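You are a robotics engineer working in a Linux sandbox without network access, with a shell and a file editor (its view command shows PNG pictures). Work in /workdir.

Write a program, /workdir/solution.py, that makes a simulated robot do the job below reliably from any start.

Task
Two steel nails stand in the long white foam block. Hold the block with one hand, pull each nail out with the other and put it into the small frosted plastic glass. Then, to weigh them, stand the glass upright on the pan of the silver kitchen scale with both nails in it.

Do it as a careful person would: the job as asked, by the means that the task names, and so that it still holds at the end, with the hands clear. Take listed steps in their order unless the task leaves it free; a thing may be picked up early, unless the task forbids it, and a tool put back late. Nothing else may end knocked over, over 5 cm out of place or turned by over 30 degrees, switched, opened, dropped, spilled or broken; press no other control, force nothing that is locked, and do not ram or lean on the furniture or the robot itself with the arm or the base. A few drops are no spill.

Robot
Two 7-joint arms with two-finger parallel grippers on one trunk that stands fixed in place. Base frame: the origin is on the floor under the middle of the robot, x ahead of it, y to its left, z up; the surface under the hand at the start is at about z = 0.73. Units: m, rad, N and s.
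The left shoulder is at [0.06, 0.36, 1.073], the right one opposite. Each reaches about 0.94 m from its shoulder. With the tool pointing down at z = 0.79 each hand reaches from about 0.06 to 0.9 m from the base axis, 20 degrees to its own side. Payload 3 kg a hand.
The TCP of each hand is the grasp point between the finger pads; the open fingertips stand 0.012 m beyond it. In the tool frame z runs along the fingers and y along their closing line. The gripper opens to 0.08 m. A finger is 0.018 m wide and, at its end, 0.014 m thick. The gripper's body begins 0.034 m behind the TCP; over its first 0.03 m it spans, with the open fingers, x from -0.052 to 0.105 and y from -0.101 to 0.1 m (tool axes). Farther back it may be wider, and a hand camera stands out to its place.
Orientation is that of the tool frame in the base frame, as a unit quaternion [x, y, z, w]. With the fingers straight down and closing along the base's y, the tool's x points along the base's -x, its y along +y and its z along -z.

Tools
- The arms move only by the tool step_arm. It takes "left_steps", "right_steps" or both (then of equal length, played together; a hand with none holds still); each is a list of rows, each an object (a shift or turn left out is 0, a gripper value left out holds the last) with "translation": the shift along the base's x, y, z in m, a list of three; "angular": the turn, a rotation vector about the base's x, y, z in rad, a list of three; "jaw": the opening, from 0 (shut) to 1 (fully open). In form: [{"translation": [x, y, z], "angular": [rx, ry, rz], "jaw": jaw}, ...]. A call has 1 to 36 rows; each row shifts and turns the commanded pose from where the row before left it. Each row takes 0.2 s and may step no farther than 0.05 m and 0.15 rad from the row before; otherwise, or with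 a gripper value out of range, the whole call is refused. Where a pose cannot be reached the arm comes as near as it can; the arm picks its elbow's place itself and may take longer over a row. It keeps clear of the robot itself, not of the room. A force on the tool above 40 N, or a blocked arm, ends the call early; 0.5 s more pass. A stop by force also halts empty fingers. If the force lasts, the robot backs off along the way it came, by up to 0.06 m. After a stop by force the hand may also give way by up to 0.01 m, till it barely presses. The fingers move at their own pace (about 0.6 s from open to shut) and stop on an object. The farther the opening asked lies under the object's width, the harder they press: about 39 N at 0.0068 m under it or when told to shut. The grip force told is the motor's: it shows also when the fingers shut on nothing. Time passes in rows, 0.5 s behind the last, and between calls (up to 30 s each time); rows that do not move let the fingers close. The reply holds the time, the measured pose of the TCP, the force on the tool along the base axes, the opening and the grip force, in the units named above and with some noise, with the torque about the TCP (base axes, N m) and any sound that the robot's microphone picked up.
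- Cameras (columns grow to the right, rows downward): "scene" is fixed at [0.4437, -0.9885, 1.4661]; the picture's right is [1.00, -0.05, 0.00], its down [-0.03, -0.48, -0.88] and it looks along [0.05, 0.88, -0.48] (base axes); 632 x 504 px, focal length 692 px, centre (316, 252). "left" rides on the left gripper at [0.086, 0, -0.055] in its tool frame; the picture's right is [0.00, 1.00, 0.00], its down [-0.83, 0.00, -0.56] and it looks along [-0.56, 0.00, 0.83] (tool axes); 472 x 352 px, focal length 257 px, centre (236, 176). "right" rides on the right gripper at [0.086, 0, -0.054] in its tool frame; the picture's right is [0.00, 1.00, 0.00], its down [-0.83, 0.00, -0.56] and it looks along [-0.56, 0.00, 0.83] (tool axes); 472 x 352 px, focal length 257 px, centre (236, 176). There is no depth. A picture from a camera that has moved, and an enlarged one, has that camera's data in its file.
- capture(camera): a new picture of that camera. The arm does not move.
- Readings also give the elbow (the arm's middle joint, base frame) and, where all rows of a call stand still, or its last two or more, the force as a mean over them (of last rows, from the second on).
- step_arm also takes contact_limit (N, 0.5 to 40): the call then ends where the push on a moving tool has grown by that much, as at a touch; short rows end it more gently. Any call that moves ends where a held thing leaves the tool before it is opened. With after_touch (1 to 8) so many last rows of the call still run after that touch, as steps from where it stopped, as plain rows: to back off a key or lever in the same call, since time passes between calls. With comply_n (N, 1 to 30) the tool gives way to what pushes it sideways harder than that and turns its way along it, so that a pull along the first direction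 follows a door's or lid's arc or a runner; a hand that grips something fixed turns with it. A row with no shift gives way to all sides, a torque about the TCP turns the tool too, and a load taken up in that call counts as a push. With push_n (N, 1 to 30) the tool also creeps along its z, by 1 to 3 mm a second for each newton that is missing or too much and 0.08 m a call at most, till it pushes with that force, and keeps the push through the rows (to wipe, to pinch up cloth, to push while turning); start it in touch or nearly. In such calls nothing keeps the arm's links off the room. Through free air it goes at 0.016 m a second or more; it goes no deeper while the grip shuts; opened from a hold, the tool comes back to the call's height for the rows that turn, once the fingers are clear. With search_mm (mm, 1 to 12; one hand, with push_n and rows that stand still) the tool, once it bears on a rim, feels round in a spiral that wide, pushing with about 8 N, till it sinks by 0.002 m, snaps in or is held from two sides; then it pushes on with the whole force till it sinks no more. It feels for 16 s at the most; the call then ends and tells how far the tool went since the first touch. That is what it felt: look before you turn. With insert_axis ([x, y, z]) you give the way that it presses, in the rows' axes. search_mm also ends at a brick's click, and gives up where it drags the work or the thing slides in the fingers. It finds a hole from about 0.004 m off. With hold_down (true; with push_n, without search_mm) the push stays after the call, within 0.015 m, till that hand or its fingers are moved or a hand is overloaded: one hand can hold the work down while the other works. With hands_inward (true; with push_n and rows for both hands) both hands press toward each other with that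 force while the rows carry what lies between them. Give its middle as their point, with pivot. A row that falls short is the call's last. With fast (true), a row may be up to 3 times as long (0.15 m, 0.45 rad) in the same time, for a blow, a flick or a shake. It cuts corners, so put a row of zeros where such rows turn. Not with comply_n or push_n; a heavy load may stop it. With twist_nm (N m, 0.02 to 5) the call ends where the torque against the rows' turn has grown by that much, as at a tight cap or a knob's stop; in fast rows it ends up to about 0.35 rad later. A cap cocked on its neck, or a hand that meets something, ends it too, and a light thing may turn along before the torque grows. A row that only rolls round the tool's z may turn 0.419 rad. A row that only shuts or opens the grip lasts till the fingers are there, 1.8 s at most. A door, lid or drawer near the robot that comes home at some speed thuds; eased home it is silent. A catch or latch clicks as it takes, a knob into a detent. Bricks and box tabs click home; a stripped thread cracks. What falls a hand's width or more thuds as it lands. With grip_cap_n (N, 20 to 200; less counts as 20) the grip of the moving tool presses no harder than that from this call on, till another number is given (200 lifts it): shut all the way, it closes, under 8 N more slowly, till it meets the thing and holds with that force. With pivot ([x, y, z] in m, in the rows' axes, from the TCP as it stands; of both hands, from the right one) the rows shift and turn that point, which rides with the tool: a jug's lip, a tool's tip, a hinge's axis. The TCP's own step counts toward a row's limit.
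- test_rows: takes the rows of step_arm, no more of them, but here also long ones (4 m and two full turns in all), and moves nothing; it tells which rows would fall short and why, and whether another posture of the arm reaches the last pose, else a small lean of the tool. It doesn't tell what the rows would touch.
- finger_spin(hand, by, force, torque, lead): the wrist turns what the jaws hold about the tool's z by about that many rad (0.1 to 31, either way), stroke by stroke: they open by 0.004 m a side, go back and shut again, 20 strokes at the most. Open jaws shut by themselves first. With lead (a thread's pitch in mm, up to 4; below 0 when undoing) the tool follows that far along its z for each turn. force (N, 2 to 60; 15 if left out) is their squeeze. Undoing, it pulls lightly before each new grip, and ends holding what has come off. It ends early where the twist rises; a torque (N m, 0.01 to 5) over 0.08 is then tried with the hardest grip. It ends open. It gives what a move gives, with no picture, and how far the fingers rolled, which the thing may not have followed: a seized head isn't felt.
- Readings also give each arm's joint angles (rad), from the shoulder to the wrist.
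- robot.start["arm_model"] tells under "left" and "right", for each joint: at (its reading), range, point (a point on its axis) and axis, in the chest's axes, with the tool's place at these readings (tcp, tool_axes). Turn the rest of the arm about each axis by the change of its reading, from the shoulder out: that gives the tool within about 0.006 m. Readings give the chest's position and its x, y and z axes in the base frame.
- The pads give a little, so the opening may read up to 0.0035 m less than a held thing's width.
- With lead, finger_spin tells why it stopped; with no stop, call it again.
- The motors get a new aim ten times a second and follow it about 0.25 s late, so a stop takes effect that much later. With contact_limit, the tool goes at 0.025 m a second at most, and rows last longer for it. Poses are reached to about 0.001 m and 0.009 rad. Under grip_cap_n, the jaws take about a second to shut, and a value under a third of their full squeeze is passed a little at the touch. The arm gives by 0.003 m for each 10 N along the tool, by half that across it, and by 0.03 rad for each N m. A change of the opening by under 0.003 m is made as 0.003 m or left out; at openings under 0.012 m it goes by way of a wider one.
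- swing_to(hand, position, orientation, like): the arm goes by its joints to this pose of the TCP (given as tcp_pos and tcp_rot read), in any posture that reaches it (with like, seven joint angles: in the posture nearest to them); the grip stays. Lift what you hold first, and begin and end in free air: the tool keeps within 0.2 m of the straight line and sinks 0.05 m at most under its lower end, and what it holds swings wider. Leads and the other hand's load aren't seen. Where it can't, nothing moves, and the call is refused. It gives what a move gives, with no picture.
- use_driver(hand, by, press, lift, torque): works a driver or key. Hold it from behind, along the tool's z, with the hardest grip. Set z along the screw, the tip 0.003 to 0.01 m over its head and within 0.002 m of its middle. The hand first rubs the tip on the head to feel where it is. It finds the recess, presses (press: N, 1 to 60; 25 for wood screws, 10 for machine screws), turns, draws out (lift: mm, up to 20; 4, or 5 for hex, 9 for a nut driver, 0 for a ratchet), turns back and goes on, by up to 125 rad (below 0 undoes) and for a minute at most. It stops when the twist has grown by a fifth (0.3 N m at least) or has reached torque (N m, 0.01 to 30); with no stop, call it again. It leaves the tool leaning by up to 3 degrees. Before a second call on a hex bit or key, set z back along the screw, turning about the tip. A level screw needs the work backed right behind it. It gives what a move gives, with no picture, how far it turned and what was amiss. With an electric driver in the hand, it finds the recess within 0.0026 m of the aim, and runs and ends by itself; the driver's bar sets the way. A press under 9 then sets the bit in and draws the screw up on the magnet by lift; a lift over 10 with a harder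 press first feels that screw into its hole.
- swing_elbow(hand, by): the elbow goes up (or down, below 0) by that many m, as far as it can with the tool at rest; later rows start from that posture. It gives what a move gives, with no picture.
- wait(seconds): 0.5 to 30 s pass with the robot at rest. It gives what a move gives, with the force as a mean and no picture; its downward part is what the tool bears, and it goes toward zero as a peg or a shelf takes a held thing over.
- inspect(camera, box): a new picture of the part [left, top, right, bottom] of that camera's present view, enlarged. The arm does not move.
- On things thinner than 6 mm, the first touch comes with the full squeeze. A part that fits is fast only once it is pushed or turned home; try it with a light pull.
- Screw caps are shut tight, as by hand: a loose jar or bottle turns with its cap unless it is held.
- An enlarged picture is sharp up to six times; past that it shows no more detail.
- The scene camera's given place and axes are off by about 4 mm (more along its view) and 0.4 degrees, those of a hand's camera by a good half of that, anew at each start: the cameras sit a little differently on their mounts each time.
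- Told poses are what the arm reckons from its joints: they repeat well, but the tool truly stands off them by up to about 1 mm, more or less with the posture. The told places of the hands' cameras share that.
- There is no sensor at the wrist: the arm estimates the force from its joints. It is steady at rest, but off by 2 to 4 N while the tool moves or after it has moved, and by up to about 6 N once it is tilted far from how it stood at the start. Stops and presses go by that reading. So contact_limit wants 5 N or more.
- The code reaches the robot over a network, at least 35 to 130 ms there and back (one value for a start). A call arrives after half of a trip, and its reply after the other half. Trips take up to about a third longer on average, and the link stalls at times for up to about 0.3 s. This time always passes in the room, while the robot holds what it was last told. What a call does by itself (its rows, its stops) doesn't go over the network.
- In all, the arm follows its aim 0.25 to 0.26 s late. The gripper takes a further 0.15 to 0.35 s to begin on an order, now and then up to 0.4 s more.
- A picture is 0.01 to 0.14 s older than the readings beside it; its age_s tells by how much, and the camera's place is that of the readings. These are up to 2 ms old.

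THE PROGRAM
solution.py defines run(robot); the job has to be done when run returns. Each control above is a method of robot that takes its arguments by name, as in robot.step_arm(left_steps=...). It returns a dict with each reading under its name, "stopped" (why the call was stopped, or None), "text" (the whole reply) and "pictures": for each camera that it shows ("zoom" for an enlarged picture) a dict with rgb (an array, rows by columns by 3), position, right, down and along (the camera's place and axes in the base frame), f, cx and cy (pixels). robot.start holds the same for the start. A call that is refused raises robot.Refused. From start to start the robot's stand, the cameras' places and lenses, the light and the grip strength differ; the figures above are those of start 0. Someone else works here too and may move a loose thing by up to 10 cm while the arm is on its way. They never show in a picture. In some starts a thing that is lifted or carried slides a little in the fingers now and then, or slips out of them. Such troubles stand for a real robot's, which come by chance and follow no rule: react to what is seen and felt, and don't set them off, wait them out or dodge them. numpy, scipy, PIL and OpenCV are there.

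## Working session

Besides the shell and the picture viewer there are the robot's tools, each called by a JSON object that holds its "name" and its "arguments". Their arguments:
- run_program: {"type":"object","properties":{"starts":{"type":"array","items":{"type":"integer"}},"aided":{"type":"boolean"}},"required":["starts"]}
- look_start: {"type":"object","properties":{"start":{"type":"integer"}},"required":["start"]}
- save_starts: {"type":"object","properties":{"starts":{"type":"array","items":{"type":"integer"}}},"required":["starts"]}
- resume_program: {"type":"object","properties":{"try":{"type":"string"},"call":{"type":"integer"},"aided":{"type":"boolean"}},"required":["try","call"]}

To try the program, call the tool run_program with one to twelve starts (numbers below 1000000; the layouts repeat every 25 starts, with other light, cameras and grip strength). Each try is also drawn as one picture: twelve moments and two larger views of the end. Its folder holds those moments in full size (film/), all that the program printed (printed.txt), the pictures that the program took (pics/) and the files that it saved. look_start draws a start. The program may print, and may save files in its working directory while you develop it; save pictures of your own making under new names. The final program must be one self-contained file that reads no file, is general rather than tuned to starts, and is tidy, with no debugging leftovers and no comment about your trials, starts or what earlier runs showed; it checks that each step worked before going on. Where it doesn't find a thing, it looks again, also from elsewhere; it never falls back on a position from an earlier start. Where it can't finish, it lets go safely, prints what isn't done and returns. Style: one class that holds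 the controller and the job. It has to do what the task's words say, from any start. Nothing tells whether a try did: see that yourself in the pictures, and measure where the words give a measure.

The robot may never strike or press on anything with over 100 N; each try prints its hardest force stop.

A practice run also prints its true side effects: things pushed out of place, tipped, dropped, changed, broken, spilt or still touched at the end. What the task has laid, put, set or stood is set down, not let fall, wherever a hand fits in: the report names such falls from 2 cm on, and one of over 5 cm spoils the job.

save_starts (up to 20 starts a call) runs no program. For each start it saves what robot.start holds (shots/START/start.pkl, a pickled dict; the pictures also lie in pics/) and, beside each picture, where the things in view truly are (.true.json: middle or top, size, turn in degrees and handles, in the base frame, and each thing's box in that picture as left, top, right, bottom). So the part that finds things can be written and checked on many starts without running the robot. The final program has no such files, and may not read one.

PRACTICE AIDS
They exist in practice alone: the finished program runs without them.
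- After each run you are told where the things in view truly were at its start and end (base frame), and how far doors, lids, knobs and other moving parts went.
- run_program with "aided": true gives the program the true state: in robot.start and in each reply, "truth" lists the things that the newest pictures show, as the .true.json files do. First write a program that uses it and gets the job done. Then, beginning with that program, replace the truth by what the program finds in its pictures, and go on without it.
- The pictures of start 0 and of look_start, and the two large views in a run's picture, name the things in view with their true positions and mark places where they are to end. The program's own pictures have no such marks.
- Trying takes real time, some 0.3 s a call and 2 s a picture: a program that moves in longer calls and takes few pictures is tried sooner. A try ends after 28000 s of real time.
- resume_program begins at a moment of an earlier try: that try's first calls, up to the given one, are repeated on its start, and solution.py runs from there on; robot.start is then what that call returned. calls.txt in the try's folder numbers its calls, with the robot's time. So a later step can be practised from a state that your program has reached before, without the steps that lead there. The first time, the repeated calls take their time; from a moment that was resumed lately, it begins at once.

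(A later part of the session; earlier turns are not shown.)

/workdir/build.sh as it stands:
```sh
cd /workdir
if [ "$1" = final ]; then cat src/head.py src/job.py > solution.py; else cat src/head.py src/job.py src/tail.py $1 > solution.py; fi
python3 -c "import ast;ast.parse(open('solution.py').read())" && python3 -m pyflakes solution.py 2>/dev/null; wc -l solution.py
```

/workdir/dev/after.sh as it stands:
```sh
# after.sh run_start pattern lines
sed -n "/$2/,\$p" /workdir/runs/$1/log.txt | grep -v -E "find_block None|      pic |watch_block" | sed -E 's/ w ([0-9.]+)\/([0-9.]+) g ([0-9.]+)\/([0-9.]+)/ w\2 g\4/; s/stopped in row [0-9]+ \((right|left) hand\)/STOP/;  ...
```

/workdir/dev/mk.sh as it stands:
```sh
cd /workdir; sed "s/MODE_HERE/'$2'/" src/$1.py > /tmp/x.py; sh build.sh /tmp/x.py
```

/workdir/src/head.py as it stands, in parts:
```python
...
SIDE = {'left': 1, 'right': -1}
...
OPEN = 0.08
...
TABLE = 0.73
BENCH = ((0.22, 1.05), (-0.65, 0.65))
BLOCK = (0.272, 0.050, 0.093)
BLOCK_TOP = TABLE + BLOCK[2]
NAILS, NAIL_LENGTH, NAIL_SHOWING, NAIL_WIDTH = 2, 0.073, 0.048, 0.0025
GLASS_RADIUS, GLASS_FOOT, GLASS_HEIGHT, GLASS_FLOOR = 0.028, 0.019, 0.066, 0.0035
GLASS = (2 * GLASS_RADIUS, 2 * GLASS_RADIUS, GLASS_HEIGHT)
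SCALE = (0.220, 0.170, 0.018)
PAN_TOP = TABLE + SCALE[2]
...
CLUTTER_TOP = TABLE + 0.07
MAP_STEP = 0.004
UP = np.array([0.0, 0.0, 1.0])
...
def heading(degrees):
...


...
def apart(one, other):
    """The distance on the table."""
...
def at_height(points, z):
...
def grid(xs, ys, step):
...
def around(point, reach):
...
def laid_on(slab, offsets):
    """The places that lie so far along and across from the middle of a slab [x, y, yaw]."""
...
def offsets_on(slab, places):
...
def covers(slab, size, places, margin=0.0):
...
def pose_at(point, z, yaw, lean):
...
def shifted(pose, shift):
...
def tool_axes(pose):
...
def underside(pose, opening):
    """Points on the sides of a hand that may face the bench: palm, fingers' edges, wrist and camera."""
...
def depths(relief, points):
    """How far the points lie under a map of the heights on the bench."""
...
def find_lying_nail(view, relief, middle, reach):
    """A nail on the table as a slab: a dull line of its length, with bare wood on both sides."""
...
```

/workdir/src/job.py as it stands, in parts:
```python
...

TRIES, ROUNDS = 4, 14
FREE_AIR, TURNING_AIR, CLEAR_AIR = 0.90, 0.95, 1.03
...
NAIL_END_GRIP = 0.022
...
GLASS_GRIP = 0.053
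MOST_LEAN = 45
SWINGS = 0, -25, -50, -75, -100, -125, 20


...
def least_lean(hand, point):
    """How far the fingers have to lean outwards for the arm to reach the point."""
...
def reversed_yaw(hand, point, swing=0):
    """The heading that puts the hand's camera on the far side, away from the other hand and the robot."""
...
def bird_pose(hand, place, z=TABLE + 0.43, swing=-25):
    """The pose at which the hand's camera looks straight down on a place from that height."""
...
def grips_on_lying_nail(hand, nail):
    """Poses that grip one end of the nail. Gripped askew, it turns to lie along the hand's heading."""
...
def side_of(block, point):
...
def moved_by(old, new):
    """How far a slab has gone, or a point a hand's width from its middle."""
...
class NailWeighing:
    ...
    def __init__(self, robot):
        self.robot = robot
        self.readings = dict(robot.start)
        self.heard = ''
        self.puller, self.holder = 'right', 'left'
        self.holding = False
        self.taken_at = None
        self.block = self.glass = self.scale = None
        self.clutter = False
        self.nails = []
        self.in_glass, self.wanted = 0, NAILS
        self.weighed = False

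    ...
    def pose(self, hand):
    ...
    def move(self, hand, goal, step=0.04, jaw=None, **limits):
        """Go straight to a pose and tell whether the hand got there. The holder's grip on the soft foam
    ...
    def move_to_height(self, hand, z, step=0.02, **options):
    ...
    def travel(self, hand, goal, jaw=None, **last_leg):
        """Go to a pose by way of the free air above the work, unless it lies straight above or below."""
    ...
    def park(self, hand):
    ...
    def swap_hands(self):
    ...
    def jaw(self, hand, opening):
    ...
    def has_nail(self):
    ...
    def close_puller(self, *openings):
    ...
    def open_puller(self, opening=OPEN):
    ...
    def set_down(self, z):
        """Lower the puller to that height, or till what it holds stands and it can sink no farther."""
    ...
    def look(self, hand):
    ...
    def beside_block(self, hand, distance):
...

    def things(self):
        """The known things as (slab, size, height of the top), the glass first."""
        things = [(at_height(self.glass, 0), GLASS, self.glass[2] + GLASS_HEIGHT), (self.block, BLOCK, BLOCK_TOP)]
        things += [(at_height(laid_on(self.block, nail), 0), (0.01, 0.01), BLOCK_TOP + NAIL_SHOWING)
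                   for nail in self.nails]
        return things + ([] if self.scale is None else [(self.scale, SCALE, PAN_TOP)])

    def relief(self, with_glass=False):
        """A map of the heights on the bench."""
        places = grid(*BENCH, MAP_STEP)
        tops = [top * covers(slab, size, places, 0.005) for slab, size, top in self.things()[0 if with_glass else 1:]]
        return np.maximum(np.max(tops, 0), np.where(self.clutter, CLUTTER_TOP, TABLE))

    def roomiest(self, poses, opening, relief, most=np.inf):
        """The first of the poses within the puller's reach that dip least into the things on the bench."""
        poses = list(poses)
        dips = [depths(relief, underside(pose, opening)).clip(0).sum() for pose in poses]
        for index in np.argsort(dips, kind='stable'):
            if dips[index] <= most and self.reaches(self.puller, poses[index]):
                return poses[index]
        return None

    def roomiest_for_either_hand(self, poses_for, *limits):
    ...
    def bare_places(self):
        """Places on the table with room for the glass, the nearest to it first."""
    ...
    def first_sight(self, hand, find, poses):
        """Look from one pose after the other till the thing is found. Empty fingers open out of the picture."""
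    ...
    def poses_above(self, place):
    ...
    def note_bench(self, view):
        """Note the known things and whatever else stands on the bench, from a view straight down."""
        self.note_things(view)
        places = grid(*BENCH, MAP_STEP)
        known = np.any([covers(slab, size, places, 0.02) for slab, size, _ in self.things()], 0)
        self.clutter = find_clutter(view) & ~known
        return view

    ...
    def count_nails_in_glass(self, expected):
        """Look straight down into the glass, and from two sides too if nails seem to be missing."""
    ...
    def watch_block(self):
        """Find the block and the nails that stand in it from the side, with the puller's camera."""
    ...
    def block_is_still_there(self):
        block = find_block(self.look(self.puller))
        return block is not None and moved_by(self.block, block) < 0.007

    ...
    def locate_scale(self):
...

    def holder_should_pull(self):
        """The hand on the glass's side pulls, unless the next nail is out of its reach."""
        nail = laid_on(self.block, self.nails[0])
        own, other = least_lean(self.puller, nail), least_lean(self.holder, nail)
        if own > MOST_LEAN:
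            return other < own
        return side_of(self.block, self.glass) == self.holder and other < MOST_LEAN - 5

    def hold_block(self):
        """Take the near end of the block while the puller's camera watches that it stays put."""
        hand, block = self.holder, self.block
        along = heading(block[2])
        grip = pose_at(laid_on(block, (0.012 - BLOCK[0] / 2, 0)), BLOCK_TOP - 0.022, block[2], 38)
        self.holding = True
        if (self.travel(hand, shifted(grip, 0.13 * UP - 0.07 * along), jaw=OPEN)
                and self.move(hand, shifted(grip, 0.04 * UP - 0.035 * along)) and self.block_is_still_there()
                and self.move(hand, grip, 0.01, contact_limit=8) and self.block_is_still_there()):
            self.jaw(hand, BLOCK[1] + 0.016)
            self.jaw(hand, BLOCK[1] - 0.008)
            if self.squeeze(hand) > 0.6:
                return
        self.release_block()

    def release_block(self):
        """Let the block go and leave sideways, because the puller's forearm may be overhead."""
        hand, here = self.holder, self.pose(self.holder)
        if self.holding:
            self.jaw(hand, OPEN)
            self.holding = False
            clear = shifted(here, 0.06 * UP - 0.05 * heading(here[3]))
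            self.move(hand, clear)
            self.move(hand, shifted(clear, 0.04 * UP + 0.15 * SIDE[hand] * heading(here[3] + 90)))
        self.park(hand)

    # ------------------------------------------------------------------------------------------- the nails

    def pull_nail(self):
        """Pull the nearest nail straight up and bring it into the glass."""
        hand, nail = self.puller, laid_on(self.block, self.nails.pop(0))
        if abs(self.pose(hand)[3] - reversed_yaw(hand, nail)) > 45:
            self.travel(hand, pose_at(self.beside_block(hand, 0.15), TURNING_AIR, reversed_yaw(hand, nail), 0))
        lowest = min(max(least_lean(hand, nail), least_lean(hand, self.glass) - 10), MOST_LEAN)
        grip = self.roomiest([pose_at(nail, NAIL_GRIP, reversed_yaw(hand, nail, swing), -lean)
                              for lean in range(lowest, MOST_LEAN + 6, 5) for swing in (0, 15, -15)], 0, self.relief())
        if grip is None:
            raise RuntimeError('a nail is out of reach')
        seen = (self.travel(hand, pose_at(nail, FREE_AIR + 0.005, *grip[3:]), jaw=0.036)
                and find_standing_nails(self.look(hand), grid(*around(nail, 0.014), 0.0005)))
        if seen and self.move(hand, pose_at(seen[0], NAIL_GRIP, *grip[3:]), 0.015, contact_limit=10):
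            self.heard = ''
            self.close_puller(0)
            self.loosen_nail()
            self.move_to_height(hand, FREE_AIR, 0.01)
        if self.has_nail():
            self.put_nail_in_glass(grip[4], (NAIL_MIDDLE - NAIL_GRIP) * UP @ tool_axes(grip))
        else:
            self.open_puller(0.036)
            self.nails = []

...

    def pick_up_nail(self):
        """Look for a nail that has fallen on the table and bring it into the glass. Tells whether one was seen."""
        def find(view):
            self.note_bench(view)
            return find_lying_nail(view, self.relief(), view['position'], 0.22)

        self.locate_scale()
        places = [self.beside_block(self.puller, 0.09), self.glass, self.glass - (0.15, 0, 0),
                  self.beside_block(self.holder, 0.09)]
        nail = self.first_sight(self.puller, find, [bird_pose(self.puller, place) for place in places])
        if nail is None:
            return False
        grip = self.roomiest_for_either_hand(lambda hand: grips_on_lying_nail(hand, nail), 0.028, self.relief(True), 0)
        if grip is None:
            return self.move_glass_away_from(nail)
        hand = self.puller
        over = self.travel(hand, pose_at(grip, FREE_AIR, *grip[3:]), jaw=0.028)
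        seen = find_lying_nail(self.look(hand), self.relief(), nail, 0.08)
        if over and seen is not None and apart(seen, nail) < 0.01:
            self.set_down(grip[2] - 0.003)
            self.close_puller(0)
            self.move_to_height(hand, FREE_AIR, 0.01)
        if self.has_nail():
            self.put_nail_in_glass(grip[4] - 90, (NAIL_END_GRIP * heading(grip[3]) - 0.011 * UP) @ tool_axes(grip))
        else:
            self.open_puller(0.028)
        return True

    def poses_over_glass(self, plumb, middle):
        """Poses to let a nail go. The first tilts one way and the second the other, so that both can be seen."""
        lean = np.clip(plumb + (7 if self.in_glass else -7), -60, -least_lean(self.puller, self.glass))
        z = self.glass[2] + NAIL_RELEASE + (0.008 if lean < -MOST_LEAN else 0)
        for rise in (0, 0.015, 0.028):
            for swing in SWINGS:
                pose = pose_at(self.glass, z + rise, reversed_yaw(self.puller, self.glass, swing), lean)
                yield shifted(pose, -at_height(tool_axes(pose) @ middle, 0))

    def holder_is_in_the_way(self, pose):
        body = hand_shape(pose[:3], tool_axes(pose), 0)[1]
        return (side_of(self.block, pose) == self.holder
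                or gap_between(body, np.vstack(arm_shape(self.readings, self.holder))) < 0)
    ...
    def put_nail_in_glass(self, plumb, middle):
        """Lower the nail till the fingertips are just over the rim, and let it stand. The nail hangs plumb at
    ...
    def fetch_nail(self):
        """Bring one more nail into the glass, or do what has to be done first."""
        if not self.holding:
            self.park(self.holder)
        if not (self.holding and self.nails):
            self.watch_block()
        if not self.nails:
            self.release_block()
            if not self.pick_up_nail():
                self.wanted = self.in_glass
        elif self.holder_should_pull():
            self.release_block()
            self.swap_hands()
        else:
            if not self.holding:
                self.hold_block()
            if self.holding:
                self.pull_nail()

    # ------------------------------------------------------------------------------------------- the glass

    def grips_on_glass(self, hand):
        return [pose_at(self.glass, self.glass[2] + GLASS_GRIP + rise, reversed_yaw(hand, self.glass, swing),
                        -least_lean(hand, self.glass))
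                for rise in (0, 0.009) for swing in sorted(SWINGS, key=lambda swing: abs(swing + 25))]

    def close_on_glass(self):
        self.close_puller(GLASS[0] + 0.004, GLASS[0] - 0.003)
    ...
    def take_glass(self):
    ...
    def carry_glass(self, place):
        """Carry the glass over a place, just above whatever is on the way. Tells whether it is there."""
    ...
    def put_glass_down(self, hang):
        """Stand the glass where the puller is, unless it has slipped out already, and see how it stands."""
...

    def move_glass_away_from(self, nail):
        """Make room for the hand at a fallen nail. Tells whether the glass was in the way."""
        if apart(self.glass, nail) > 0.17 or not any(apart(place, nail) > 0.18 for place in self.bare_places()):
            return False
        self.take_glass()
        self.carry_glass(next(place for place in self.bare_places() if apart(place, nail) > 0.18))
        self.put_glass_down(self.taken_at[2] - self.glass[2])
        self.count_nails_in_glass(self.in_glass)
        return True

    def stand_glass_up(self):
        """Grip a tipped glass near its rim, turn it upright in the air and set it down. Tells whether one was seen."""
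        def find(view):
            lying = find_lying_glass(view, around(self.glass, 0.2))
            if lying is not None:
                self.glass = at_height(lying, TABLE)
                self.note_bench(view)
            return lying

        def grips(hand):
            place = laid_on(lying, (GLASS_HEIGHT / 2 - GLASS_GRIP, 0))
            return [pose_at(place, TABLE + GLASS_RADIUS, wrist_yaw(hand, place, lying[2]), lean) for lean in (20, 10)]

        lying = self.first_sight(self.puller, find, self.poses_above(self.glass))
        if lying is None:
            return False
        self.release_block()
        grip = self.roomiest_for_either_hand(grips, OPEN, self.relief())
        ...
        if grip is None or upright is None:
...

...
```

{"name": "run_program", "arguments": {"starts": [0,1,2], "aided": true}}

```text
start 0: the program ran to its end; ended at 76 s after 66 calls; force stops 0; side effects: none; picture: runs/025_start0/film.png
truly, at the start (base frame, m): polystyrene foam block middle [0.75, 0.1, 0.776], turned -180.0 degrees; frosted plastic glass middle [0.75, -0.05, 0.763], turned 90.0 degrees; kitchen scale pan top [0.412, 0.02, 0.748], turned 90.0 degrees; plastic bowl middle [0.62, -0.18, 0.761], turned 90.0 degrees; wooden cube middle [0.52, -0.312, 0.75], turned 98.0 degrees; wooden cube middle [0.705, -0.325, 0.75], turned 60.0 degrees; steel nail middle [0.701, 0.103, 0.835], turned -180.0 degrees; funnel middle [0.35, -0.2, 0.792], turned 110.0 degrees; plastic bowl middle [0.506, 0.374, 0.761], turned 90.0 degrees; wooden cube middle [0.645, -0.395, 0.75], turned 102.0 degrees; kitchen scale tare button middle [0.516, 0.075, 0.749], slid to -0.0 (shut 0.0, open 0.002); kitchen scale middle [0.43, 0.02, 0.739],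 turned 90.0 degrees; teaspoon middle [0.39, 0.19, 0.737], turned 170.0 degrees; steel nail middle [0.795, 0.102, 0.835], turned -180.0 degrees; wooden cube middle [0.615, -0.455, 0.75], turned 117.0 degrees; sorting tray middle [0.37, -0.41, 0.745], turned 93.0 degrees
truly, at the end (base frame, m): polystyrene foam block middle [0.821, 0.169, 0.776], turned -180.0 degrees; frosted plastic glass middle [0.75, -0.05, 0.763], turned 90.0 degrees; kitchen scale pan top [0.412, 0.02, 0.748], turned 90.0 degrees; steel nail middle [0.773, 0.171, 0.833], turned -179.0 degrees; steel nail middle [0.866, 0.17, 0.833], turned 178.0 degrees; plastic bowl middle [0.506, 0.374, 0.761], turned 90.0 degrees; crumpled tissue middle [0.357, 0.495, 0.747], its own corners [[0.381, 0.55, 0.752], [0.391, 0.556, 0.759], [0.292, 0.525, 0.739], [0.296, 0.526, 0.734]], 28% lying open; teaspoon middle [0.39, 0.19, 0.737], turned 170.0 degrees; deep plastic plate middle [0.338, 0.485, 0.746], turned 90.0 degrees; kitchen scale tare button middle [0.516, 0.075, 0.749], slid to -0.0 (shut 0.0, open 0.002); plastic bowl middle [0.62, -0.18, 0.761], turned 90.0 degrees; kitchen scale middle [0.43, 0.02, 0.739], turned 90.0 degrees; plastic spoon middle [0.932, 0.396, 0.785], turned 31.0 degrees
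truly, parts that move: kitchen scale tare button slides from 0 (shut) to 2 (open) mm: -0 at the start, -0 to -0 on the way, -0 at the end; measuring tape hook slides from 0 (shut) to 45 (open) mm: -0 at the start, -0 to -0 on the way, -0 at the end
Stopped: a nail is out of reach.
Not done: 0 of 2 nails were seen in the glass.
Not done: the glass does not stand on the scale.

start 1: the program ran to its end; ended at 106 s after 87 calls; force stops 0; side effects: none; picture: runs/025_start1/film.png
truly, at the start (base frame, m): polystyrene foam block middle [0.75, 0.05, 0.776], turned -180.0 degrees; frosted plastic glass middle [0.75, -0.1, 0.763], turned 90.0 degrees; kitchen scale pan top [0.412, -0.03, 0.748], turned 90.0 degrees; plastic bowl middle [0.62, -0.23, 0.761], turned 90.0 degrees; wooden cube middle [0.52, -0.362, 0.75], turned 98.0 degrees; wooden cube middle [0.705, -0.375, 0.75], turned 60.0 degrees; steel nail middle [0.701, 0.053, 0.835], turned -180.0 degrees; wooden cube middle [0.645, -0.445, 0.75], turned 102.0 degrees; plastic bowl middle [0.506, 0.324, 0.761], turned 90.0 degrees; wooden cube middle [0.615, -0.505, 0.75], turned 117.0 degrees; kitchen scale tare button middle [0.516, 0.025, 0.749], slid to -0.0 (shut 0.0, open 0.002); funnel middle [0.35, -0.25, 0.792], turned 110.0 degrees; steel nail middle [0.795, 0.052, 0.835], turned -180.0 degrees; teaspoon middle [0.39, 0.14, 0.737], turned 170.0 degrees; wooden cube middle [0.51, -0.552, 0.75], turned 68.0 degrees; wooden cube middle [0.715, -0.56, 0.75], turned 131.0 degrees
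truly, at the end (base frame, m): polystyrene foam block middle [0.85, 0.046, 0.776], turned 179.0 degrees; frosted plastic glass middle [0.75, -0.1, 0.763], turned 90.0 degrees; kitchen scale pan top [0.412, -0.03, 0.748], turned 90.0 degrees; steel nail middle [0.802, 0.051, 0.836], turned 157.0 degrees; kitchen scale tare button middle [0.516, 0.025, 0.749], slid to -0.0 (shut 0.0, open 0.002); steel nail middle [0.895, 0.047, 0.833], turned 170.0 degrees; kitchen scale middle [0.43, -0.03, 0.739], turned 90.0 degrees; plastic bowl middle [0.62, -0.23, 0.761], turned 90.0 degrees; plastic bowl middle [0.506, 0.324, 0.761], turned 90.0 degrees; teaspoon middle [0.39, 0.14, 0.737], turned 170.0 degrees; plastic spoon middle [0.932, 0.346, 0.785], turned 31.0 degrees; large plastic mug middle [0.949, 0.34, 0.773], turned -60.0 degrees
truly, parts that move: kitchen scale tare button slides from 0 (shut) to 2 (open) mm: -0 at the start, -0 to -0 on the way, -0 at the end
Stopped: the left hand could not get out of the way.
Not done: 0 of 2 nails were seen in the glass.
Not done: the glass does not stand on the scale.

start 2: the program ran to its end; ended at 76 s after 74 calls; force stops 0; side effects: none; picture: runs/025_start2/film.png
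truly, at the start (base frame, m): polystyrene foam block middle [0.75, 0.15, 0.776], turned -180.0 degrees; frosted plastic glass middle [0.75, 0.0, 0.763], turned 90.0 degrees; kitchen scale pan top [0.412, 0.07, 0.748], turned 90.0 degrees; plastic bowl middle [0.62, -0.13, 0.761], turned 90.0 degrees; plastic bowl middle [0.506, 0.424, 0.761], turned 90.0 degrees; wooden cube middle [0.705, -0.275, 0.75], turned 60.0 degrees; wooden cube middle [0.52, -0.262, 0.75], turned 98.0 degrees; wooden cube middle [0.645, -0.345, 0.75], turned 102.0 degrees; steel nail middle [0.701, 0.153, 0.835], turned -180.0 degrees; steel nail middle [0.795, 0.152, 0.835], turned -180.0 degrees; wooden cube middle [0.615, -0.405, 0.75], turned 117.0 degrees; crumpled tissue middle [0.357, 0.545, 0.747], its own corners [[0.381, 0.6, 0.752], [0.391, 0.606, 0.759], [0.292, 0.575, 0.739], [0.296, 0.576, 0.734]], 28% lying open; teaspoon middle [0.39, 0.24, 0.737], turned 170.0 degrees; kitchen scale tare button middle [0.516, 0.125, 0.749], slid to -0.0 (shut 0.0, open 0.002); deep plastic plate middle [0.338, 0.535, 0.746], turned 90.0 degrees; funnel middle [0.35, -0.15, 0.792], turned 110.0 degrees
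truly, at the end (base frame, m): polystyrene foam block middle [0.752, 0.249, 0.776], turned -179.0 degrees; frosted plastic glass middle [0.75, 0.0, 0.763], turned 90.0 degrees; kitchen scale pan top [0.412, 0.07, 0.748], turned 90.0 degrees; steel nail middle [0.703, 0.251, 0.833], turned -178.0 degrees; steel nail middle [0.797, 0.252, 0.833], turned -180.0 degrees; plastic bowl middle [0.506, 0.424, 0.761], turned 90.0 degrees; kitchen scale tare button middle [0.516, 0.125, 0.749], slid to -0.0 (shut 0.0, open 0.002); teaspoon middle [0.39, 0.24, 0.737], turned 170.0 degrees; plastic bowl middle [0.62, -0.13, 0.761], turned 90.0 degrees; crumpled tissue middle [0.357, 0.545, 0.747], its own corners [[0.381, 0.6, 0.752], [0.391, 0.606, 0.759], [0.292, 0.575, 0.739], [0.296, 0.576, 0.734]], 28% lying open; kitchen scale middle [0.43, 0.07, 0.739], turned 90.0 degrees; deep plastic plate middle [0.338, 0.535, 0.746], turned 90.0 degrees
truly, parts that move: kitchen scale tare button slides from 0 (shut) to 2 (open) mm: -0 at the start, -0 to -0 on the way, -0 at the end; measuring tape hook slides from 0 (shut) to 45 (open) mm: -0 at the start, -0 to -0 on the way, -0 at the end
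Stopped: a nail is out of reach.
Not done: 0 of 2 nails were seen in the glass.
Not done: the glass does not stand on the scale.
```

```bash
cd /workdir && for s in 0 1 2; do echo "=== $s"; sh dev/after.sh 025_start$s INJECT 200 | grep -v -E "find_glass \[|move_to_height>move " | awk '/FALSE reaches/{n++; if(n>2) next} {print}' | head -60; done
```

```text
=== 0
INJECT block [0.0686 0.0686 0. ]
39.7 r travel>move [ 0.728 -0.016 0.986] 80/10 w0.0799 g0.1 F [0.4, 0.1, -1.1] 
 find_block [0.8214, 0.1714, 0.7104]
 find_standing_nails [[0.7724, 0.1718], [0.8649, 0.1709]]
43.0 l travel>move [0.626 0.168 0.931] 1/38 w0.0799 g0.0 F [-0.1, 0.6, 3.2] 
44.1 l hold_block>move [0.662 0.17 0.842] 0/38 w0.0799 g0.1 F [-0.2, 1.1, 4.0] 
 find_block [0.8217, 0.1708, 0.523]
47.0 l hold_block>move [0.697 0.169 0.8 ] 1/38 w0.0799 g0.0 F [0.1, 1.6, 3.4] 
 FALSE block_is_still_there
48.6 l release_block>jaw [0.697 0.169 0.8 ] 1/38 w0.0799 g0.1 F [0.3, 0.6, 3.1] 
49.7 l release_block>move [0.647 0.168 0.861] 0/38 w0.0799 g0.0 F [0.5, 0.8, 4.1] 
51.1 l release_block>move [0.644 0.319 0.9 ] 1/38 w0.0799 g0.1 F [0.1, 2.4, 4.2] 
53.5 l travel>move [0.5 0.34 1.03] 0/0 w0.0799 g0.0 F [-1.2, -1.2, 1.7] 
 FALSE reaches right [ 0.803 0.058 0.986 80.71 10. ]
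54.9 r travel>move [0.751 0.048 1.015] 61/10 w0.0799 g0.1 F [1.3, -0.4, -0.1] 
 find_block [0.8216, 0.1702, 0.4536]
 find_standing_nails [[0.7723, 0.1708], [0.8651, 0.171]]
57.0 l travel>move [0.628 0.168 0.931] 0/38 w0.0799 g0.0 F [0.1, 2.7, 2.3] 
58.3 l hold_block>move [0.662 0.17 0.84 ] 0/38 w0.0799 g0.1 F [1.2, 2.3, 6.2] 
 find_block [0.8216, 0.1704, 0.3266]
61.2 l hold_block>move [0.698 0.168 0.801] 0/38 w0.0799 g0.1 F [-0.5, 0.4, 4.0] 
 find_block [0.8216, 0.1706, 0.3995]
63.2 l hold_block>jaw [0.698 0.168 0.801] 0/38 w0.0799 g0.2 F [-0.4, 0.5, 3.9] 
64.9 l hold_block>jaw [0.698 0.168 0.801] 0/38 w0.0799 g0.0 F [-0.3, 0.4, 4.2] 
66.5 r travel>move [0.764 0.041 1.002] 91/8 w0.0799 g0.1 F [0.8, -1.4, 0.0] 
 FALSE move right [ 0.823 0.02 0.95 216.693 0. ]
 FALSE reaches right [ 0.772 0.171 0.859 216.693 -35. ]
 roomiest None
68.9 l release_block>jaw [0.698 0.169 0.801] 0/38 w0.0799 g0.1 F [-0.4, 0.8, 3.2] 
70.8 l release_block>move [0.649 0.168 0.861] 0/38 w0.0799 g0.1 F [0.6, 0.2, 2.5] 
72.9 l release_block>move [0.647 0.317 0.901] 0/38 w0.0799 g0.2 F [1.7, 2.2, 2.4] 
75.5 l travel>move [0.499 0.34 1.03 ] 0/0 w0.0799 g0.0 F [-0.8, 0.0, 0.6] 
 FALSE move right [ 0.763 0.04 1.03 90.479 8.194] 0.04
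=== 1
INJECT block [0.097 0. 0. ]
39.1 r travel>move [ 0.727 -0.064 0.987] 79/10 w0.08 g0.0 F [-0.2, 0.3, -1.4] 
 find_block [0.8489, 0.0466, -0.8061]
 find_standing_nails [[0.7999, 0.0483], [0.8924, 0.0455]]
42.4 l travel>move [0.654 0.049 0.93 ] -1/38 w0.08 g0.0 F [1.4, 1.5, 1.6] 
43.7 l hold_block>move [0.69 0.049 0.841] -1/38 w0.08 g0.1 F [0.7, 1.2, 0.8] 
 find_block [0.8488, 0.0465, -0.9131]
46.6 l hold_block>move [0.724 0.048 0.801] -1/38 w0.08 g0.0 F [-1.4, 1.2, 2.8] 
 FALSE block_is_still_there
48.2 l release_block>jaw [0.725 0.048 0.801] -1/38 w0.08 g0.1 F [-1.1, 1.0, 2.9] 
49.9 l release_block>move [0.675 0.048 0.862] -1/38 w0.08 g0.1 F [1.2, 1.1, 1.4] 
52.0 l release_block>move [0.676 0.198 0.902] -1/38 w0.08 g0.3 F [0.3, 0.6, 2.2] 
54.9 l travel>move [0.5 0.342 1.03 ] -0/0 w0.08 g0.0 F [0.4, -0.9, 1.4] 
 FALSE reaches right [ 0.827 -0.066 0.986 79.194 10. ]
56.3 r travel>move [ 0.776 -0.076 1.015] 59/10 w0.08 g0.0 F [-1.4, 1.9, -0.4] 
 find_block [0.8479, 0.0472, -0.7901]
 find_standing_nails [[0.7992, 0.0495], [0.8924, 0.0466]]
59.0 l travel>move [0.654 0.048 0.931] -0/38 w0.08 g0.1 F [-0.6, 1.4, 1.5] 
60.2 l hold_block>move [0.689 0.05 0.841] -1/38 w0.08 g0.0 F [-2.1, 1.9, 1.5] 
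 find_block [0.848, 0.0472, -0.7729]
63.8 l hold_block>move [0.723 0.049 0.801] -1/38 w0.08 g0.1 F [0.1, 1.4, 2.2] 
 find_block [0.8489, 0.0471, -0.8437]
65.7 l hold_block>jaw [0.723 0.049 0.801] -1/38 w0.08 g0.0 F [0.0, 1.4, 2.2] 
67.7 l hold_block>jaw [0.723 0.049 0.801] -1/38 w0.08 g0.1 F [0.0, 1.4, 2.3] 
71.0 r travel>move [ 0.804 -0.088 0.985] 125/5 w0.08 g0.1 F [-1.5, 1.5, -0.1] 
 FALSE move right [ 0.846 -0.103 0.95 208.986 0. ]
 FALSE reaches right [ 0.799 0.05 0.859 208.986 -20. ]
 roomiest [0.799, 0.05, 0.859, 223.986, -40.0]
75.4 r travel>move [0.8 0.049 0.951] 224/-40 w0.0355 g0.0 F [-2.5, 1.1, -0.7] 
76.8 r travel>move [0.799 0.05 0.905] 224/-40 w0.0355 g0.0 F [-1.1, 0.5, 0.7] 
 find_standing_nails [[0.8026, 0.0516]]
79.4 r pull_nail>move [0.802 0.051 0.861] 224/-39 w0.0355 g0.1 F [-1.1, 0.8, 4.0] 
81.1 r close_puller>jaw [0.803 0.051 0.862] 224/-40 w0.0025 g40.2 F [0.7, 0.6, 3.9] 
85.0 l loosen_nail>jaw [0.723 0.048 0.802] -1/39 w0.0024 g40.0 F [-1.4, 0.9, 0.6] STOP: the held thing left the tool; the commanded p 
86.1 l loosen_nail>jaw [0.723 0.048 0.802] -1/39 w0.0024 g40.2 F [-0.5, 1.5, 0.4] STOP: the held thing left the tool; the commanded p 
 roomiest [0.744, -0.103, 0.819, 200.634, -47.0]
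 gap_between -0.0641
91.0 l release_block>jaw [0.723 0.048 0.802] -1/39 w0.0024 g39.7 F [0.1, 1.0, 0.4] 
92.0 l release_block>move [0.688 0.049 0.844] -1/39 w0.0024 g40.0 F [1.1, 0.6, 2.3] 
 FALSE move left [ 0.673 0.049 0.862 -0.871 38.683]
92.7 l release_block>move [0.688 0.049 0.844] -1/39 w0.0024 g40.2 F [1.3, 0.5, 2.2] 
 FALSE move left [ 0.675 0.199 0.902 -0.871 38.683]
 FALSE move left [ 0.688 0.049 0.9 -0.833 38.683] 0.02
94.2 r travel>move [0.803 0.05 0.901] 224/-39 w0.0024 g39.9 F [-1.5, -0.2, -1.8] 
 FALSE move right [ 0.803 0.05 0.858 224.041 -39.226] 0.003
 FALSE move right [ 0.803 0.051 0.858 224.041 -39.226] 0.003
103.1 r open_puller>jaw [0.803 0.051 0.898] 224/-39 w0.0274 g0.0 F [-0.8, -0.4, -0.8] 
 FALSE move left [ 0.688 0.049 1.03 -0.833 38.683] 0.04
=== 2
INJECT block [0. 0.097 0. ]
38.6 r travel>move [0.727 0.04 0.987] 80/10 w0.0801 g0.0 F [-1.2, -0.1, -1.3] 
 find_block [0.7497, 0.248, 0.5012]
 find_standing_nails [[0.795, 0.2479], [0.7012, 0.2486]]
42.3 l travel>move [0.555 0.247 0.932] 0/38 w0.0801 g0.0 F [-1.5, 3.3, -1.5] 
43.7 l hold_block>move [0.591 0.246 0.84 ] 0/38 w0.0801 g0.1 F [-0.3, 1.2, -0.3] 
 find_block [0.7499, 0.2467, 0.3157]
47.1 l hold_block>move [0.625 0.247 0.801] 1/38 w0.0801 g0.1 F [0.8, 1.2, 0.1] 
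 find_block [0.7509, 0.2472, 0.1822]
49.3 l hold_block>jaw [0.625 0.247 0.801] 1/38 w0.0801 g0.1 F [0.8, 1.3, 0.1] 
51.3 l hold_block>jaw [0.625 0.247 0.801] 1/38 w0.0801 g0.1 F [0.5, 1.5, 0.5] 
53.6 r travel>move [0.735 0.061 0.972] 133/6 w0.0801 g0.1 F [0.6, -0.2, -0.7] 
 FALSE move right [ 0.751 0.098 0.95 223.506 0. ]
 FALSE reaches right [ 0.701 0.249 0.859 223.506 -35. ]
 FALSE reaches right [ 0.701 0.249 0.859 238.506 -35. ]
 roomiest [0.701, 0.249, 0.859, 238.506, -50.0]
56.6 r travel>move [0.731 0.066 0.972] 137/4 w0.0366 g0.0 F [0.7, 1.2, -1.1] 
 FALSE move right [ 0.701 0.249 0.95 238.506 -50. ]
58.1 r open_puller>jaw [0.731 0.066 0.972] 137/4 w0.0366 g0.0 F [0.8, 1.1, -1.1] 
62.1 r travel>move [0.68 0.124 1.014] 60/10 w0.0798 g0.1 F [0.4, 0.4, -1.6] 
 find_standing_nails [[0.7017, 0.2476], [0.7952, 0.2484]]
64.8 r travel>move [0.703 0.112 0.99 ] 121/6 w0.0798 g0.1 F [-0.2, 0.6, -0.4] 
 FALSE move right [ 0.751 0.098 0.95 223.437 0. ]
 roomiest None
69.0 l release_block>jaw [0.625 0.247 0.801] 1/38 w0.0798 g0.0 F [0.6, 1.9, -0.5] 
70.8 l release_block>move [0.576 0.246 0.861] 1/38 w0.0798 g0.0 F [0.7, 2.2, -1.3] 
73.0 l release_block>move [0.574 0.395 0.9 ] 1/38 w0.0798 g0.1 F [-0.5, 2.1, -0.8] 
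74.9 l travel>move [0.5 0.341 1.03 ] -0/0 w0.0798 g0.1 F [0.0, 1.7, 0.7] 
 FALSE move right [ 0.703 0.112 1.03 120.558 6.414] 0.04
```

```bash
cd /workdir && python3 - <<'EOF'
j=open('src/job.py').read()
def rep(s,a,b):
    assert s.count(a)==1,(s.count(a),a); return s.replace(a,b)
def between(s,a,b,new):
    i=s.index(a); k=s.index(b,i); return s[:i]+new+s[k:]
j=rep(j,"MOST_LEAN = 45\n","MOST_LEAN = 45\nROOM_FOR_BOTH_ARMS = (0.60, 0.05), (0.75, 0.15)\n")
j=rep(j,"        self.holding = False\n        self.taken_at","        self.holding = self.block_moved_aside = False\n        self.taken_at")
j=between(j,"    def things(self):","    def roomiest(self",'''    def things(self):
        """The known things as (name, slab, size, height of the top)."""
        things = [('glass', at_height(self.glass, 0), GLASS, self.glass[2] + GLASS_HEIGHT),
                  ('block', self.block, BLOCK, BLOCK_TOP)]
        things += [('block', at_height(laid_on(self.block, nail), 0), (0.01, 0.01), BLOCK_TOP + NAIL_SHOWING)
                   for nail in self.nails]
        return things + ([] if self.scale is None else [('scale', self.scale, SCALE, PAN_TOP)])

    def relief(self, without='glass'):
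        """A map of the heights on the bench."""
        places = grid(*BENCH, MAP_STEP)
        tops = [top * covers(slab, size, places, 0.005) for name, slab, size, top in self.things() if name != without]
        return np.maximum(np.max(tops, 0), np.where(self.clutter, CLUTTER_TOP, TABLE))

''')
j=rep(j,"for slab, size, _ in self.things()], 0)","for _, slab, size, _ in self.things()], 0)")
j=rep(j,"moved_by(self.block, block) < 0.007","moved_by(self.block, block) < 0.01")
j=between(j,"    def holder_should_pull(self):","    def hold_block(self):","")
j=between(j,"    def release_block(self):","    # ------------------------------------------------------------------------------------------- the nails",'''    def step_aside(self):
        """Bring the puller beside the block, where it can turn without meeting the holder."""
        hand, place = self.puller, self.beside_block(self.puller, 0.15)
        self.travel(hand, pose_at(place, TURNING_AIR, reversed_yaw(hand, place), -least_lean(hand, place)))

    def release_block(self):
        """Let the block go and leave sideways, clear of the puller's forearm."""
        hand, here = self.holder, self.pose(self.holder)
        if self.holding:
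            if SIDE[self.puller] * offsets_on(self.block, self.pose(self.puller))[1] < 0.05:
                self.step_aside()
            self.jaw(hand, OPEN)
            self.holding = False
            clear = shifted(here, 0.06 * UP - 0.05 * heading(here[3]))
            self.move(hand, clear)
            self.move(hand, shifted(clear, 0.04 * UP + 0.15 * SIDE[hand] * heading(here[3] + 90)))
        self.park(hand)

    def slide_block(self, place):
        """Have the holder slide the block to a place. Tells whether the table is bare on the way there."""
        self.release_block()
        self.first_sight(self.puller, self.note_bench, self.poses_above((self.block[:2] + place) / 2))
        foot = at_height(laid_on(self.block, grid(*around((0, 0), 0.5), 0.02) * BLOCK[:2]), TABLE)
        way = np.linspace(0, 1, 20)[:, None, None, None] * at_height(place - self.block[:2], 0)
        if depths(self.relief('block'), foot + way).max() > 0:
            return False
        self.watch_block()
        self.hold_block()
        if self.holding:
            self.jaw(self.holder, 0.75 * BLOCK[1])
            shift = at_height(place - self.block[:2], 0.002)
            self.move(self.holder, shifted(self.pose(self.holder), shift), 0.008, contact_limit=10)
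            self.release_block()
            self.block = np.append(place, self.block[2])
        return True

    def draw_block_near(self):
        """Slide the block to where both arms have room, if it isn't there. Tells whether that had to be done."""
        mirror = 1, SIDE[self.holder]
        place = np.clip(self.block[:2] * mirror, *ROOM_FOR_BOTH_ARMS) * mirror
        return apart(place, self.block) > 0.012 and self.slide_block(place)

''')
j=rep(j,'''            self.travel(hand, pose_at(self.beside_block(hand, 0.15), TURNING_AIR, reversed_yaw(hand, nail), 0))
''','''            self.step_aside()
''')
j=between(j,"    def pick_up_nail(self):","    def poses_over_glass(",'''    def pick_up_nail(self):
        """Look for a nail that has fallen on the table and bring it into the glass, or make room for that.
        Tells whether anything could be done."""
        def find(view):
            self.note_bench(view)
            return find_lying_nail(view, self.relief(), view['position'], 0.2)

        def grips(hand):
            return grips_on_lying_nail(hand, nail)

        self.release_block()
        self.locate_scale()
        places = [self.beside_block(self.puller, 0.09), self.glass, self.glass - (0.15, 0, 0),
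                  self.beside_block(self.holder, 0.05)]
        nail = self.first_sight(self.puller, find, [bird_pose(self.puller, place) for place in places])
        grip = None if nail is None else self.roomiest_for_either_hand(grips, 0.028, self.relief(), 0)
        if grip is None:
            return self.move_block_away(self.puller if nail is None else side_of(self.block, nail))
        clear_of_glass = self.roomiest(grips(self.puller), 0.028, self.relief(None), 0)
        if clear_of_glass is None:
            return self.move_glass_away(underside(grip, 0.028))
        self.lift_lying_nail(nail, clear_of_glass)
        return True

    def move_block_away(self, side):
        """Slide the block away from a side, once, to free a nail that may lie at its foot."""
        untried, self.block_moved_aside = not self.block_moved_aside, True
        return untried and self.slide_block(self.beside_block(side, -0.11))

    def lift_lying_nail(self, nail, grip):
        hand = self.puller
        over = self.travel(hand, pose_at(grip, FREE_AIR, *grip[3:]), jaw=0.028)
        seen = find_lying_nail(self.look(hand), self.relief(), nail, 0.08)
        if over and seen is not None and apart(seen, nail) < 0.01:
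            self.set_down(grip[2] - 0.003)
            self.close_puller(0)
            self.move_to_height(hand, FREE_AIR, 0.01)
        if self.has_nail():
            self.put_nail_in_glass(grip[4] - 90, (NAIL_END_GRIP * heading(grip[3]) - 0.011 * UP) @ tool_axes(grip))
        else:
            self.open_puller(0.028)

''')
j=between(j,"        if not self.nails:\n            self.release_block()","    # ------------------------------------------------------------------------------------------- the glass",'''        if not self.nails:
            if not self.pick_up_nail():
                self.wanted = self.in_glass
        elif self.holding:
            self.pull_nail()
        elif side_of(self.block, self.glass) == self.holder:
            self.swap_hands()
        elif not self.draw_block_near():
            self.hold_block()

''')
j=between(j,"    def move_glass_away_from(","    def stand_glass_up(",'''    def move_glass_away(self, points):
        """Stand the glass clear of these points. Tells whether there is a place for it."""
        places = [place for place in self.bare_places() if apart(points, place).min() > GLASS_RADIUS + 0.03]
        if places:
            self.take_glass()
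            self.carry_glass(places[0])
            self.put_glass_down(self.taken_at[2] - self.glass[2])
            self.count_nails_in_glass(self.in_glass)
        return bool(places)

''')
j=rep(j,"TRIES, ROUNDS = 4, 14","TRIES, ROUNDS = 4, 20")
open('src/job.py','w').write(j)
EOF
sh dev/mk.sh x4 'block 0 45 90'; sed -n '/def fetch_nail/,/the glass$/p' src/job.py; sed -n '/def watch_block/,/def block_is/p' src/job.py
```

```text
1226 solution.py
    def fetch_nail(self):
        """Bring one more nail into the glass, or do what has to be done first."""
        if not self.holding:
            self.park(self.holder)
        if not (self.holding and self.nails):
            self.watch_block()
        if not self.nails:
            if not self.pick_up_nail():
                self.wanted = self.in_glass
        elif self.holding:
            self.pull_nail()
        elif side_of(self.block, self.glass) == self.holder:
            self.swap_hands()
        elif not self.draw_block_near():
            self.hold_block()

    # ------------------------------------------------------------------------------------------- the glass
    def watch_block(self):
        """Find the block and the nails that stand in it from the side, with the puller's camera."""
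        def find_nails(view):
            block = self.block if self.holding else find_block(view)
            if block is None:
                return None
            self.block = block
            nails = find_standing_nails(view, laid_on(block, grid((-0.13, 0.13), (-0.02, 0.02), 0.001)))
            sightings.append([offsets_on(block, nail) for nail in nails[:NAILS - self.in_glass]])
            return nails if len(nails) >= NAILS - self.in_glass else None

        def poses():
            return [viewpoint(self.block, BLOCK_TOP - 0.013, self.block[2] - SIDE[self.puller] * turn, 10, distance)
                    for turn, distance in ((80, 0.30), (60, 0.34), (100, 0.36), (70, 0.42))]

        sightings = []
        self.first_sight(self.puller, find_nails, poses())
        if not sightings and not self.holding:
            self.block = self.search_bench('foam block', find_block)
            self.first_sight(self.puller, find_nails, poses())
        self.nails = sorted(max(sightings[::-1], key=len, default=[]), key=lambda nail: nail[0])

    def block_is_still_there(self):
```

{"name": "run_program", "arguments": {"starts": [0,1,2], "aided": true}}

```text
start 0: the program ran to its end; ended at 188 s after 155 calls; force stops 0; side effects: none; picture: runs/026_start0/film.png
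truly, at the start (base frame, m): polystyrene foam block middle [0.75, 0.1, 0.776], turned -180.0 degrees; frosted plastic glass middle [0.75, -0.05, 0.763], turned 90.0 degrees; kitchen scale pan top [0.412, 0.02, 0.748], turned 90.0 degrees; plastic bowl middle [0.62, -0.18, 0.761], turned 90.0 degrees; wooden cube middle [0.52, -0.312, 0.75], turned 98.0 degrees; wooden cube middle [0.705, -0.325, 0.75], turned 60.0 degrees; steel nail middle [0.701, 0.103, 0.835], turned -180.0 degrees; funnel middle [0.35, -0.2, 0.792], turned 110.0 degrees; plastic bowl middle [0.506, 0.374, 0.761], turned 90.0 degrees; wooden cube middle [0.645, -0.395, 0.75], turned 102.0 degrees; kitchen scale tare button middle [0.516, 0.075, 0.749], slid to -0.0 (shut 0.0, open 0.002); kitchen scale middle [0.43, 0.02, 0.739], turned 90.0 degrees; teaspoon middle [0.39, 0.19, 0.737], turned 170.0 degrees; steel nail middle [0.795, 0.102, 0.835], turned -180.0 degrees; wooden cube middle [0.615, -0.455, 0.75], turned 117.0 degrees; sorting tray middle [0.37, -0.41, 0.745], turned 93.0 degrees
truly, at the end (base frame, m): polystyrene foam block middle [0.749, 0.152, 0.776], turned -180.0 degrees; frosted plastic glass middle [0.409, 0.021, 0.781], turned 90.0 degrees; kitchen scale pan top [0.412, 0.02, 0.748], turned 90.0 degrees; steel nail middle [0.395, 0.016, 0.787], turned 163.0 degrees; steel nail middle [0.419, 0.026, 0.785], turned 164.0 degrees; kitchen scale middle [0.43, 0.02, 0.739], turned 90.0 degrees; plastic bowl middle [0.506, 0.374, 0.761], turned 90.0 degrees; teaspoon middle [0.39, 0.19, 0.737], turned 170.0 degrees; kitchen scale tare button middle [0.516, 0.075, 0.749], slid to -0.0 (shut 0.0, open 0.002); funnel middle [0.35, -0.2, 0.792], turned 110.0 degrees; crumpled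 tissue middle [0.357, 0.495, 0.747], its own corners [[0.381, 0.55, 0.752], [0.391, 0.556, 0.759], [0.292, 0.525, 0.739], [0.296, 0.526, 0.734]], 28% lying open; deep plastic plate middle [0.338, 0.485, 0.746], turned 90.0 degrees; plastic bowl middle [0.62, -0.18, 0.761], turned 90.0 degrees; wooden cube middle [0.52, -0.312, 0.75], turned 98.0 degrees
truly, parts that move: kitchen scale tare button slides from 0 (shut) to 2 (open) mm: -0 at the start, -0 to -0 on the way, -0 at the end
Done: the glass stands on the scale with both nails in it.

start 1: the program ran to its end; ended at 167 s after 133 calls; force stops 0; side effects: none; picture: runs/026_start1/film.png
truly, at the start (base frame, m): polystyrene foam block middle [0.75, 0.05, 0.776], turned -180.0 degrees; frosted plastic glass middle [0.75, -0.1, 0.763], turned 90.0 degrees; kitchen scale pan top [0.412, -0.03, 0.748], turned 90.0 degrees; plastic bowl middle [0.62, -0.23, 0.761], turned 90.0 degrees; wooden cube middle [0.52, -0.362, 0.75], turned 98.0 degrees; wooden cube middle [0.705, -0.375, 0.75], turned 60.0 degrees; steel nail middle [0.701, 0.053, 0.835], turned -180.0 degrees; wooden cube middle [0.645, -0.445, 0.75], turned 102.0 degrees; plastic bowl middle [0.506, 0.324, 0.761], turned 90.0 degrees; wooden cube middle [0.615, -0.505, 0.75], turned 117.0 degrees; kitchen scale tare button middle [0.516, 0.025, 0.749], slid to -0.0 (shut 0.0, open 0.002); funnel middle [0.35, -0.25, 0.792], turned 110.0 degrees; steel nail middle [0.795, 0.052, 0.835], turned -180.0 degrees; teaspoon middle [0.39, 0.14, 0.737], turned 170.0 degrees; wooden cube middle [0.51, -0.552, 0.75], turned 68.0 degrees; wooden cube middle [0.715, -0.56, 0.75], turned 131.0 degrees
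truly, at the end (base frame, m): polystyrene foam block middle [0.755, 0.046, 0.776], turned 178.0 degrees; frosted plastic glass middle [0.409, -0.029, 0.781], turned 90.0 degrees; kitchen scale pan top [0.412, -0.03, 0.748], turned 90.0 degrees; steel nail middle [0.396, -0.034, 0.786], turned 153.0 degrees; steel nail middle [0.423, -0.024, 0.787], turned 174.0 degrees; kitchen scale middle [0.43, -0.03, 0.739], turned 90.0 degrees; plastic bowl middle [0.506, 0.324, 0.761], turned 90.0 degrees; teaspoon middle [0.39, 0.14, 0.737], turned 170.0 degrees; kitchen scale tare button middle [0.516, 0.025, 0.749], slid to -0.0 (shut 0.0, open 0.002); funnel middle [0.35, -0.25, 0.792], turned 110.0 degrees; crumpled tissue middle [0.357, 0.445, 0.747], its own corners [[0.381, 0.5, 0.752], [0.391, 0.506, 0.759], [0.292, 0.475, 0.739], [0.296, 0.476, 0.734]], 28% lying open; deep plastic plate middle [0.338, 0.435, 0.746], turned 90.0 degrees; plastic bowl middle [0.62, -0.23, 0.761], turned 90.0 degrees; wooden cube middle [0.52, -0.362, 0.75], turned 98.0 degrees
truly, parts that move: kitchen scale tare button slides from 0 (shut) to 2 (open) mm: -0 at the start, -0 to -0 on the way, -0 at the end
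Done: the glass stands on the scale with both nails in it.

start 2: the program ran to its end; ended at 176 s after 132 calls; force stops 0; side effects: none; picture: runs/026_start2/film.png
truly, at the start (base frame, m): polystyrene foam block middle [0.75, 0.15, 0.776], turned -180.0 degrees; frosted plastic glass middle [0.75, 0.0, 0.763], turned 90.0 degrees; kitchen scale pan top [0.412, 0.07, 0.748], turned 90.0 degrees; plastic bowl middle [0.62, -0.13, 0.761], turned 90.0 degrees; plastic bowl middle [0.506, 0.424, 0.761], turned 90.0 degrees; wooden cube middle [0.705, -0.275, 0.75], turned 60.0 degrees; wooden cube middle [0.52, -0.262, 0.75], turned 98.0 degrees; wooden cube middle [0.645, -0.345, 0.75], turned 102.0 degrees; steel nail middle [0.701, 0.153, 0.835], turned -180.0 degrees; steel nail middle [0.795, 0.152, 0.835], turned -180.0 degrees; wooden cube middle [0.615, -0.405, 0.75], turned 117.0 degrees; crumpled tissue middle [0.357, 0.545, 0.747], its own corners [[0.381, 0.6, 0.752], [0.391, 0.606, 0.759], [0.292, 0.575, 0.739], [0.296, 0.576, 0.734]], 28% lying open; teaspoon middle [0.39, 0.24, 0.737], turned 170.0 degrees; kitchen scale tare button middle [0.516, 0.125, 0.749], slid to -0.0 (shut 0.0, open 0.002); deep plastic plate middle [0.338, 0.535, 0.746], turned 90.0 degrees; funnel middle [0.35, -0.15, 0.792], turned 110.0 degrees
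truly, at the end (base frame, m): polystyrene foam block middle [0.752, 0.15, 0.776], turned 180.0 degrees; frosted plastic glass middle [0.406, 0.066, 0.781], turned 90.0 degrees; kitchen scale pan top [0.412, 0.07, 0.748], turned 90.0 degrees; steel nail middle [0.394, 0.062, 0.786], turned 166.0 degrees; steel nail middle [0.42, 0.071, 0.786], turned -179.0 degrees; kitchen scale middle [0.43, 0.07, 0.739], turned 90.0 degrees; plastic bowl middle [0.506, 0.424, 0.761], turned 90.0 degrees; teaspoon middle [0.39, 0.24, 0.737], turned 170.0 degrees; kitchen scale tare button middle [0.516, 0.125, 0.749], slid to -0.0 (shut 0.0, open 0.002); funnel middle [0.35, -0.15, 0.792], turned 110.0 degrees; crumpled tissue middle [0.357, 0.545, 0.747], its own corners [[0.381, 0.6, 0.752], [0.391, 0.606, 0.759], [0.292, 0.575, 0.739], [0.296, 0.576, 0.734]], 28% lying open; deep plastic plate middle [0.338, 0.535, 0.746], turned 90.0 degrees; plastic bowl middle [0.62, -0.13, 0.761], turned 90.0 degrees; wooden cube middle [0.52, -0.262, 0.75], turned 98.0 degrees
truly, parts that move: kitchen scale tare button slides from 0 (shut) to 2 (open) mm: -0 at the start, -0 to -0 on the way, -0 at the end; measuring tape hook slides from 0 (shut) to 45 (open) mm: -0 at the start, -0 to -0 on the way, -0 at the end
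Done: the glass stands on the scale with both nails in it.
```

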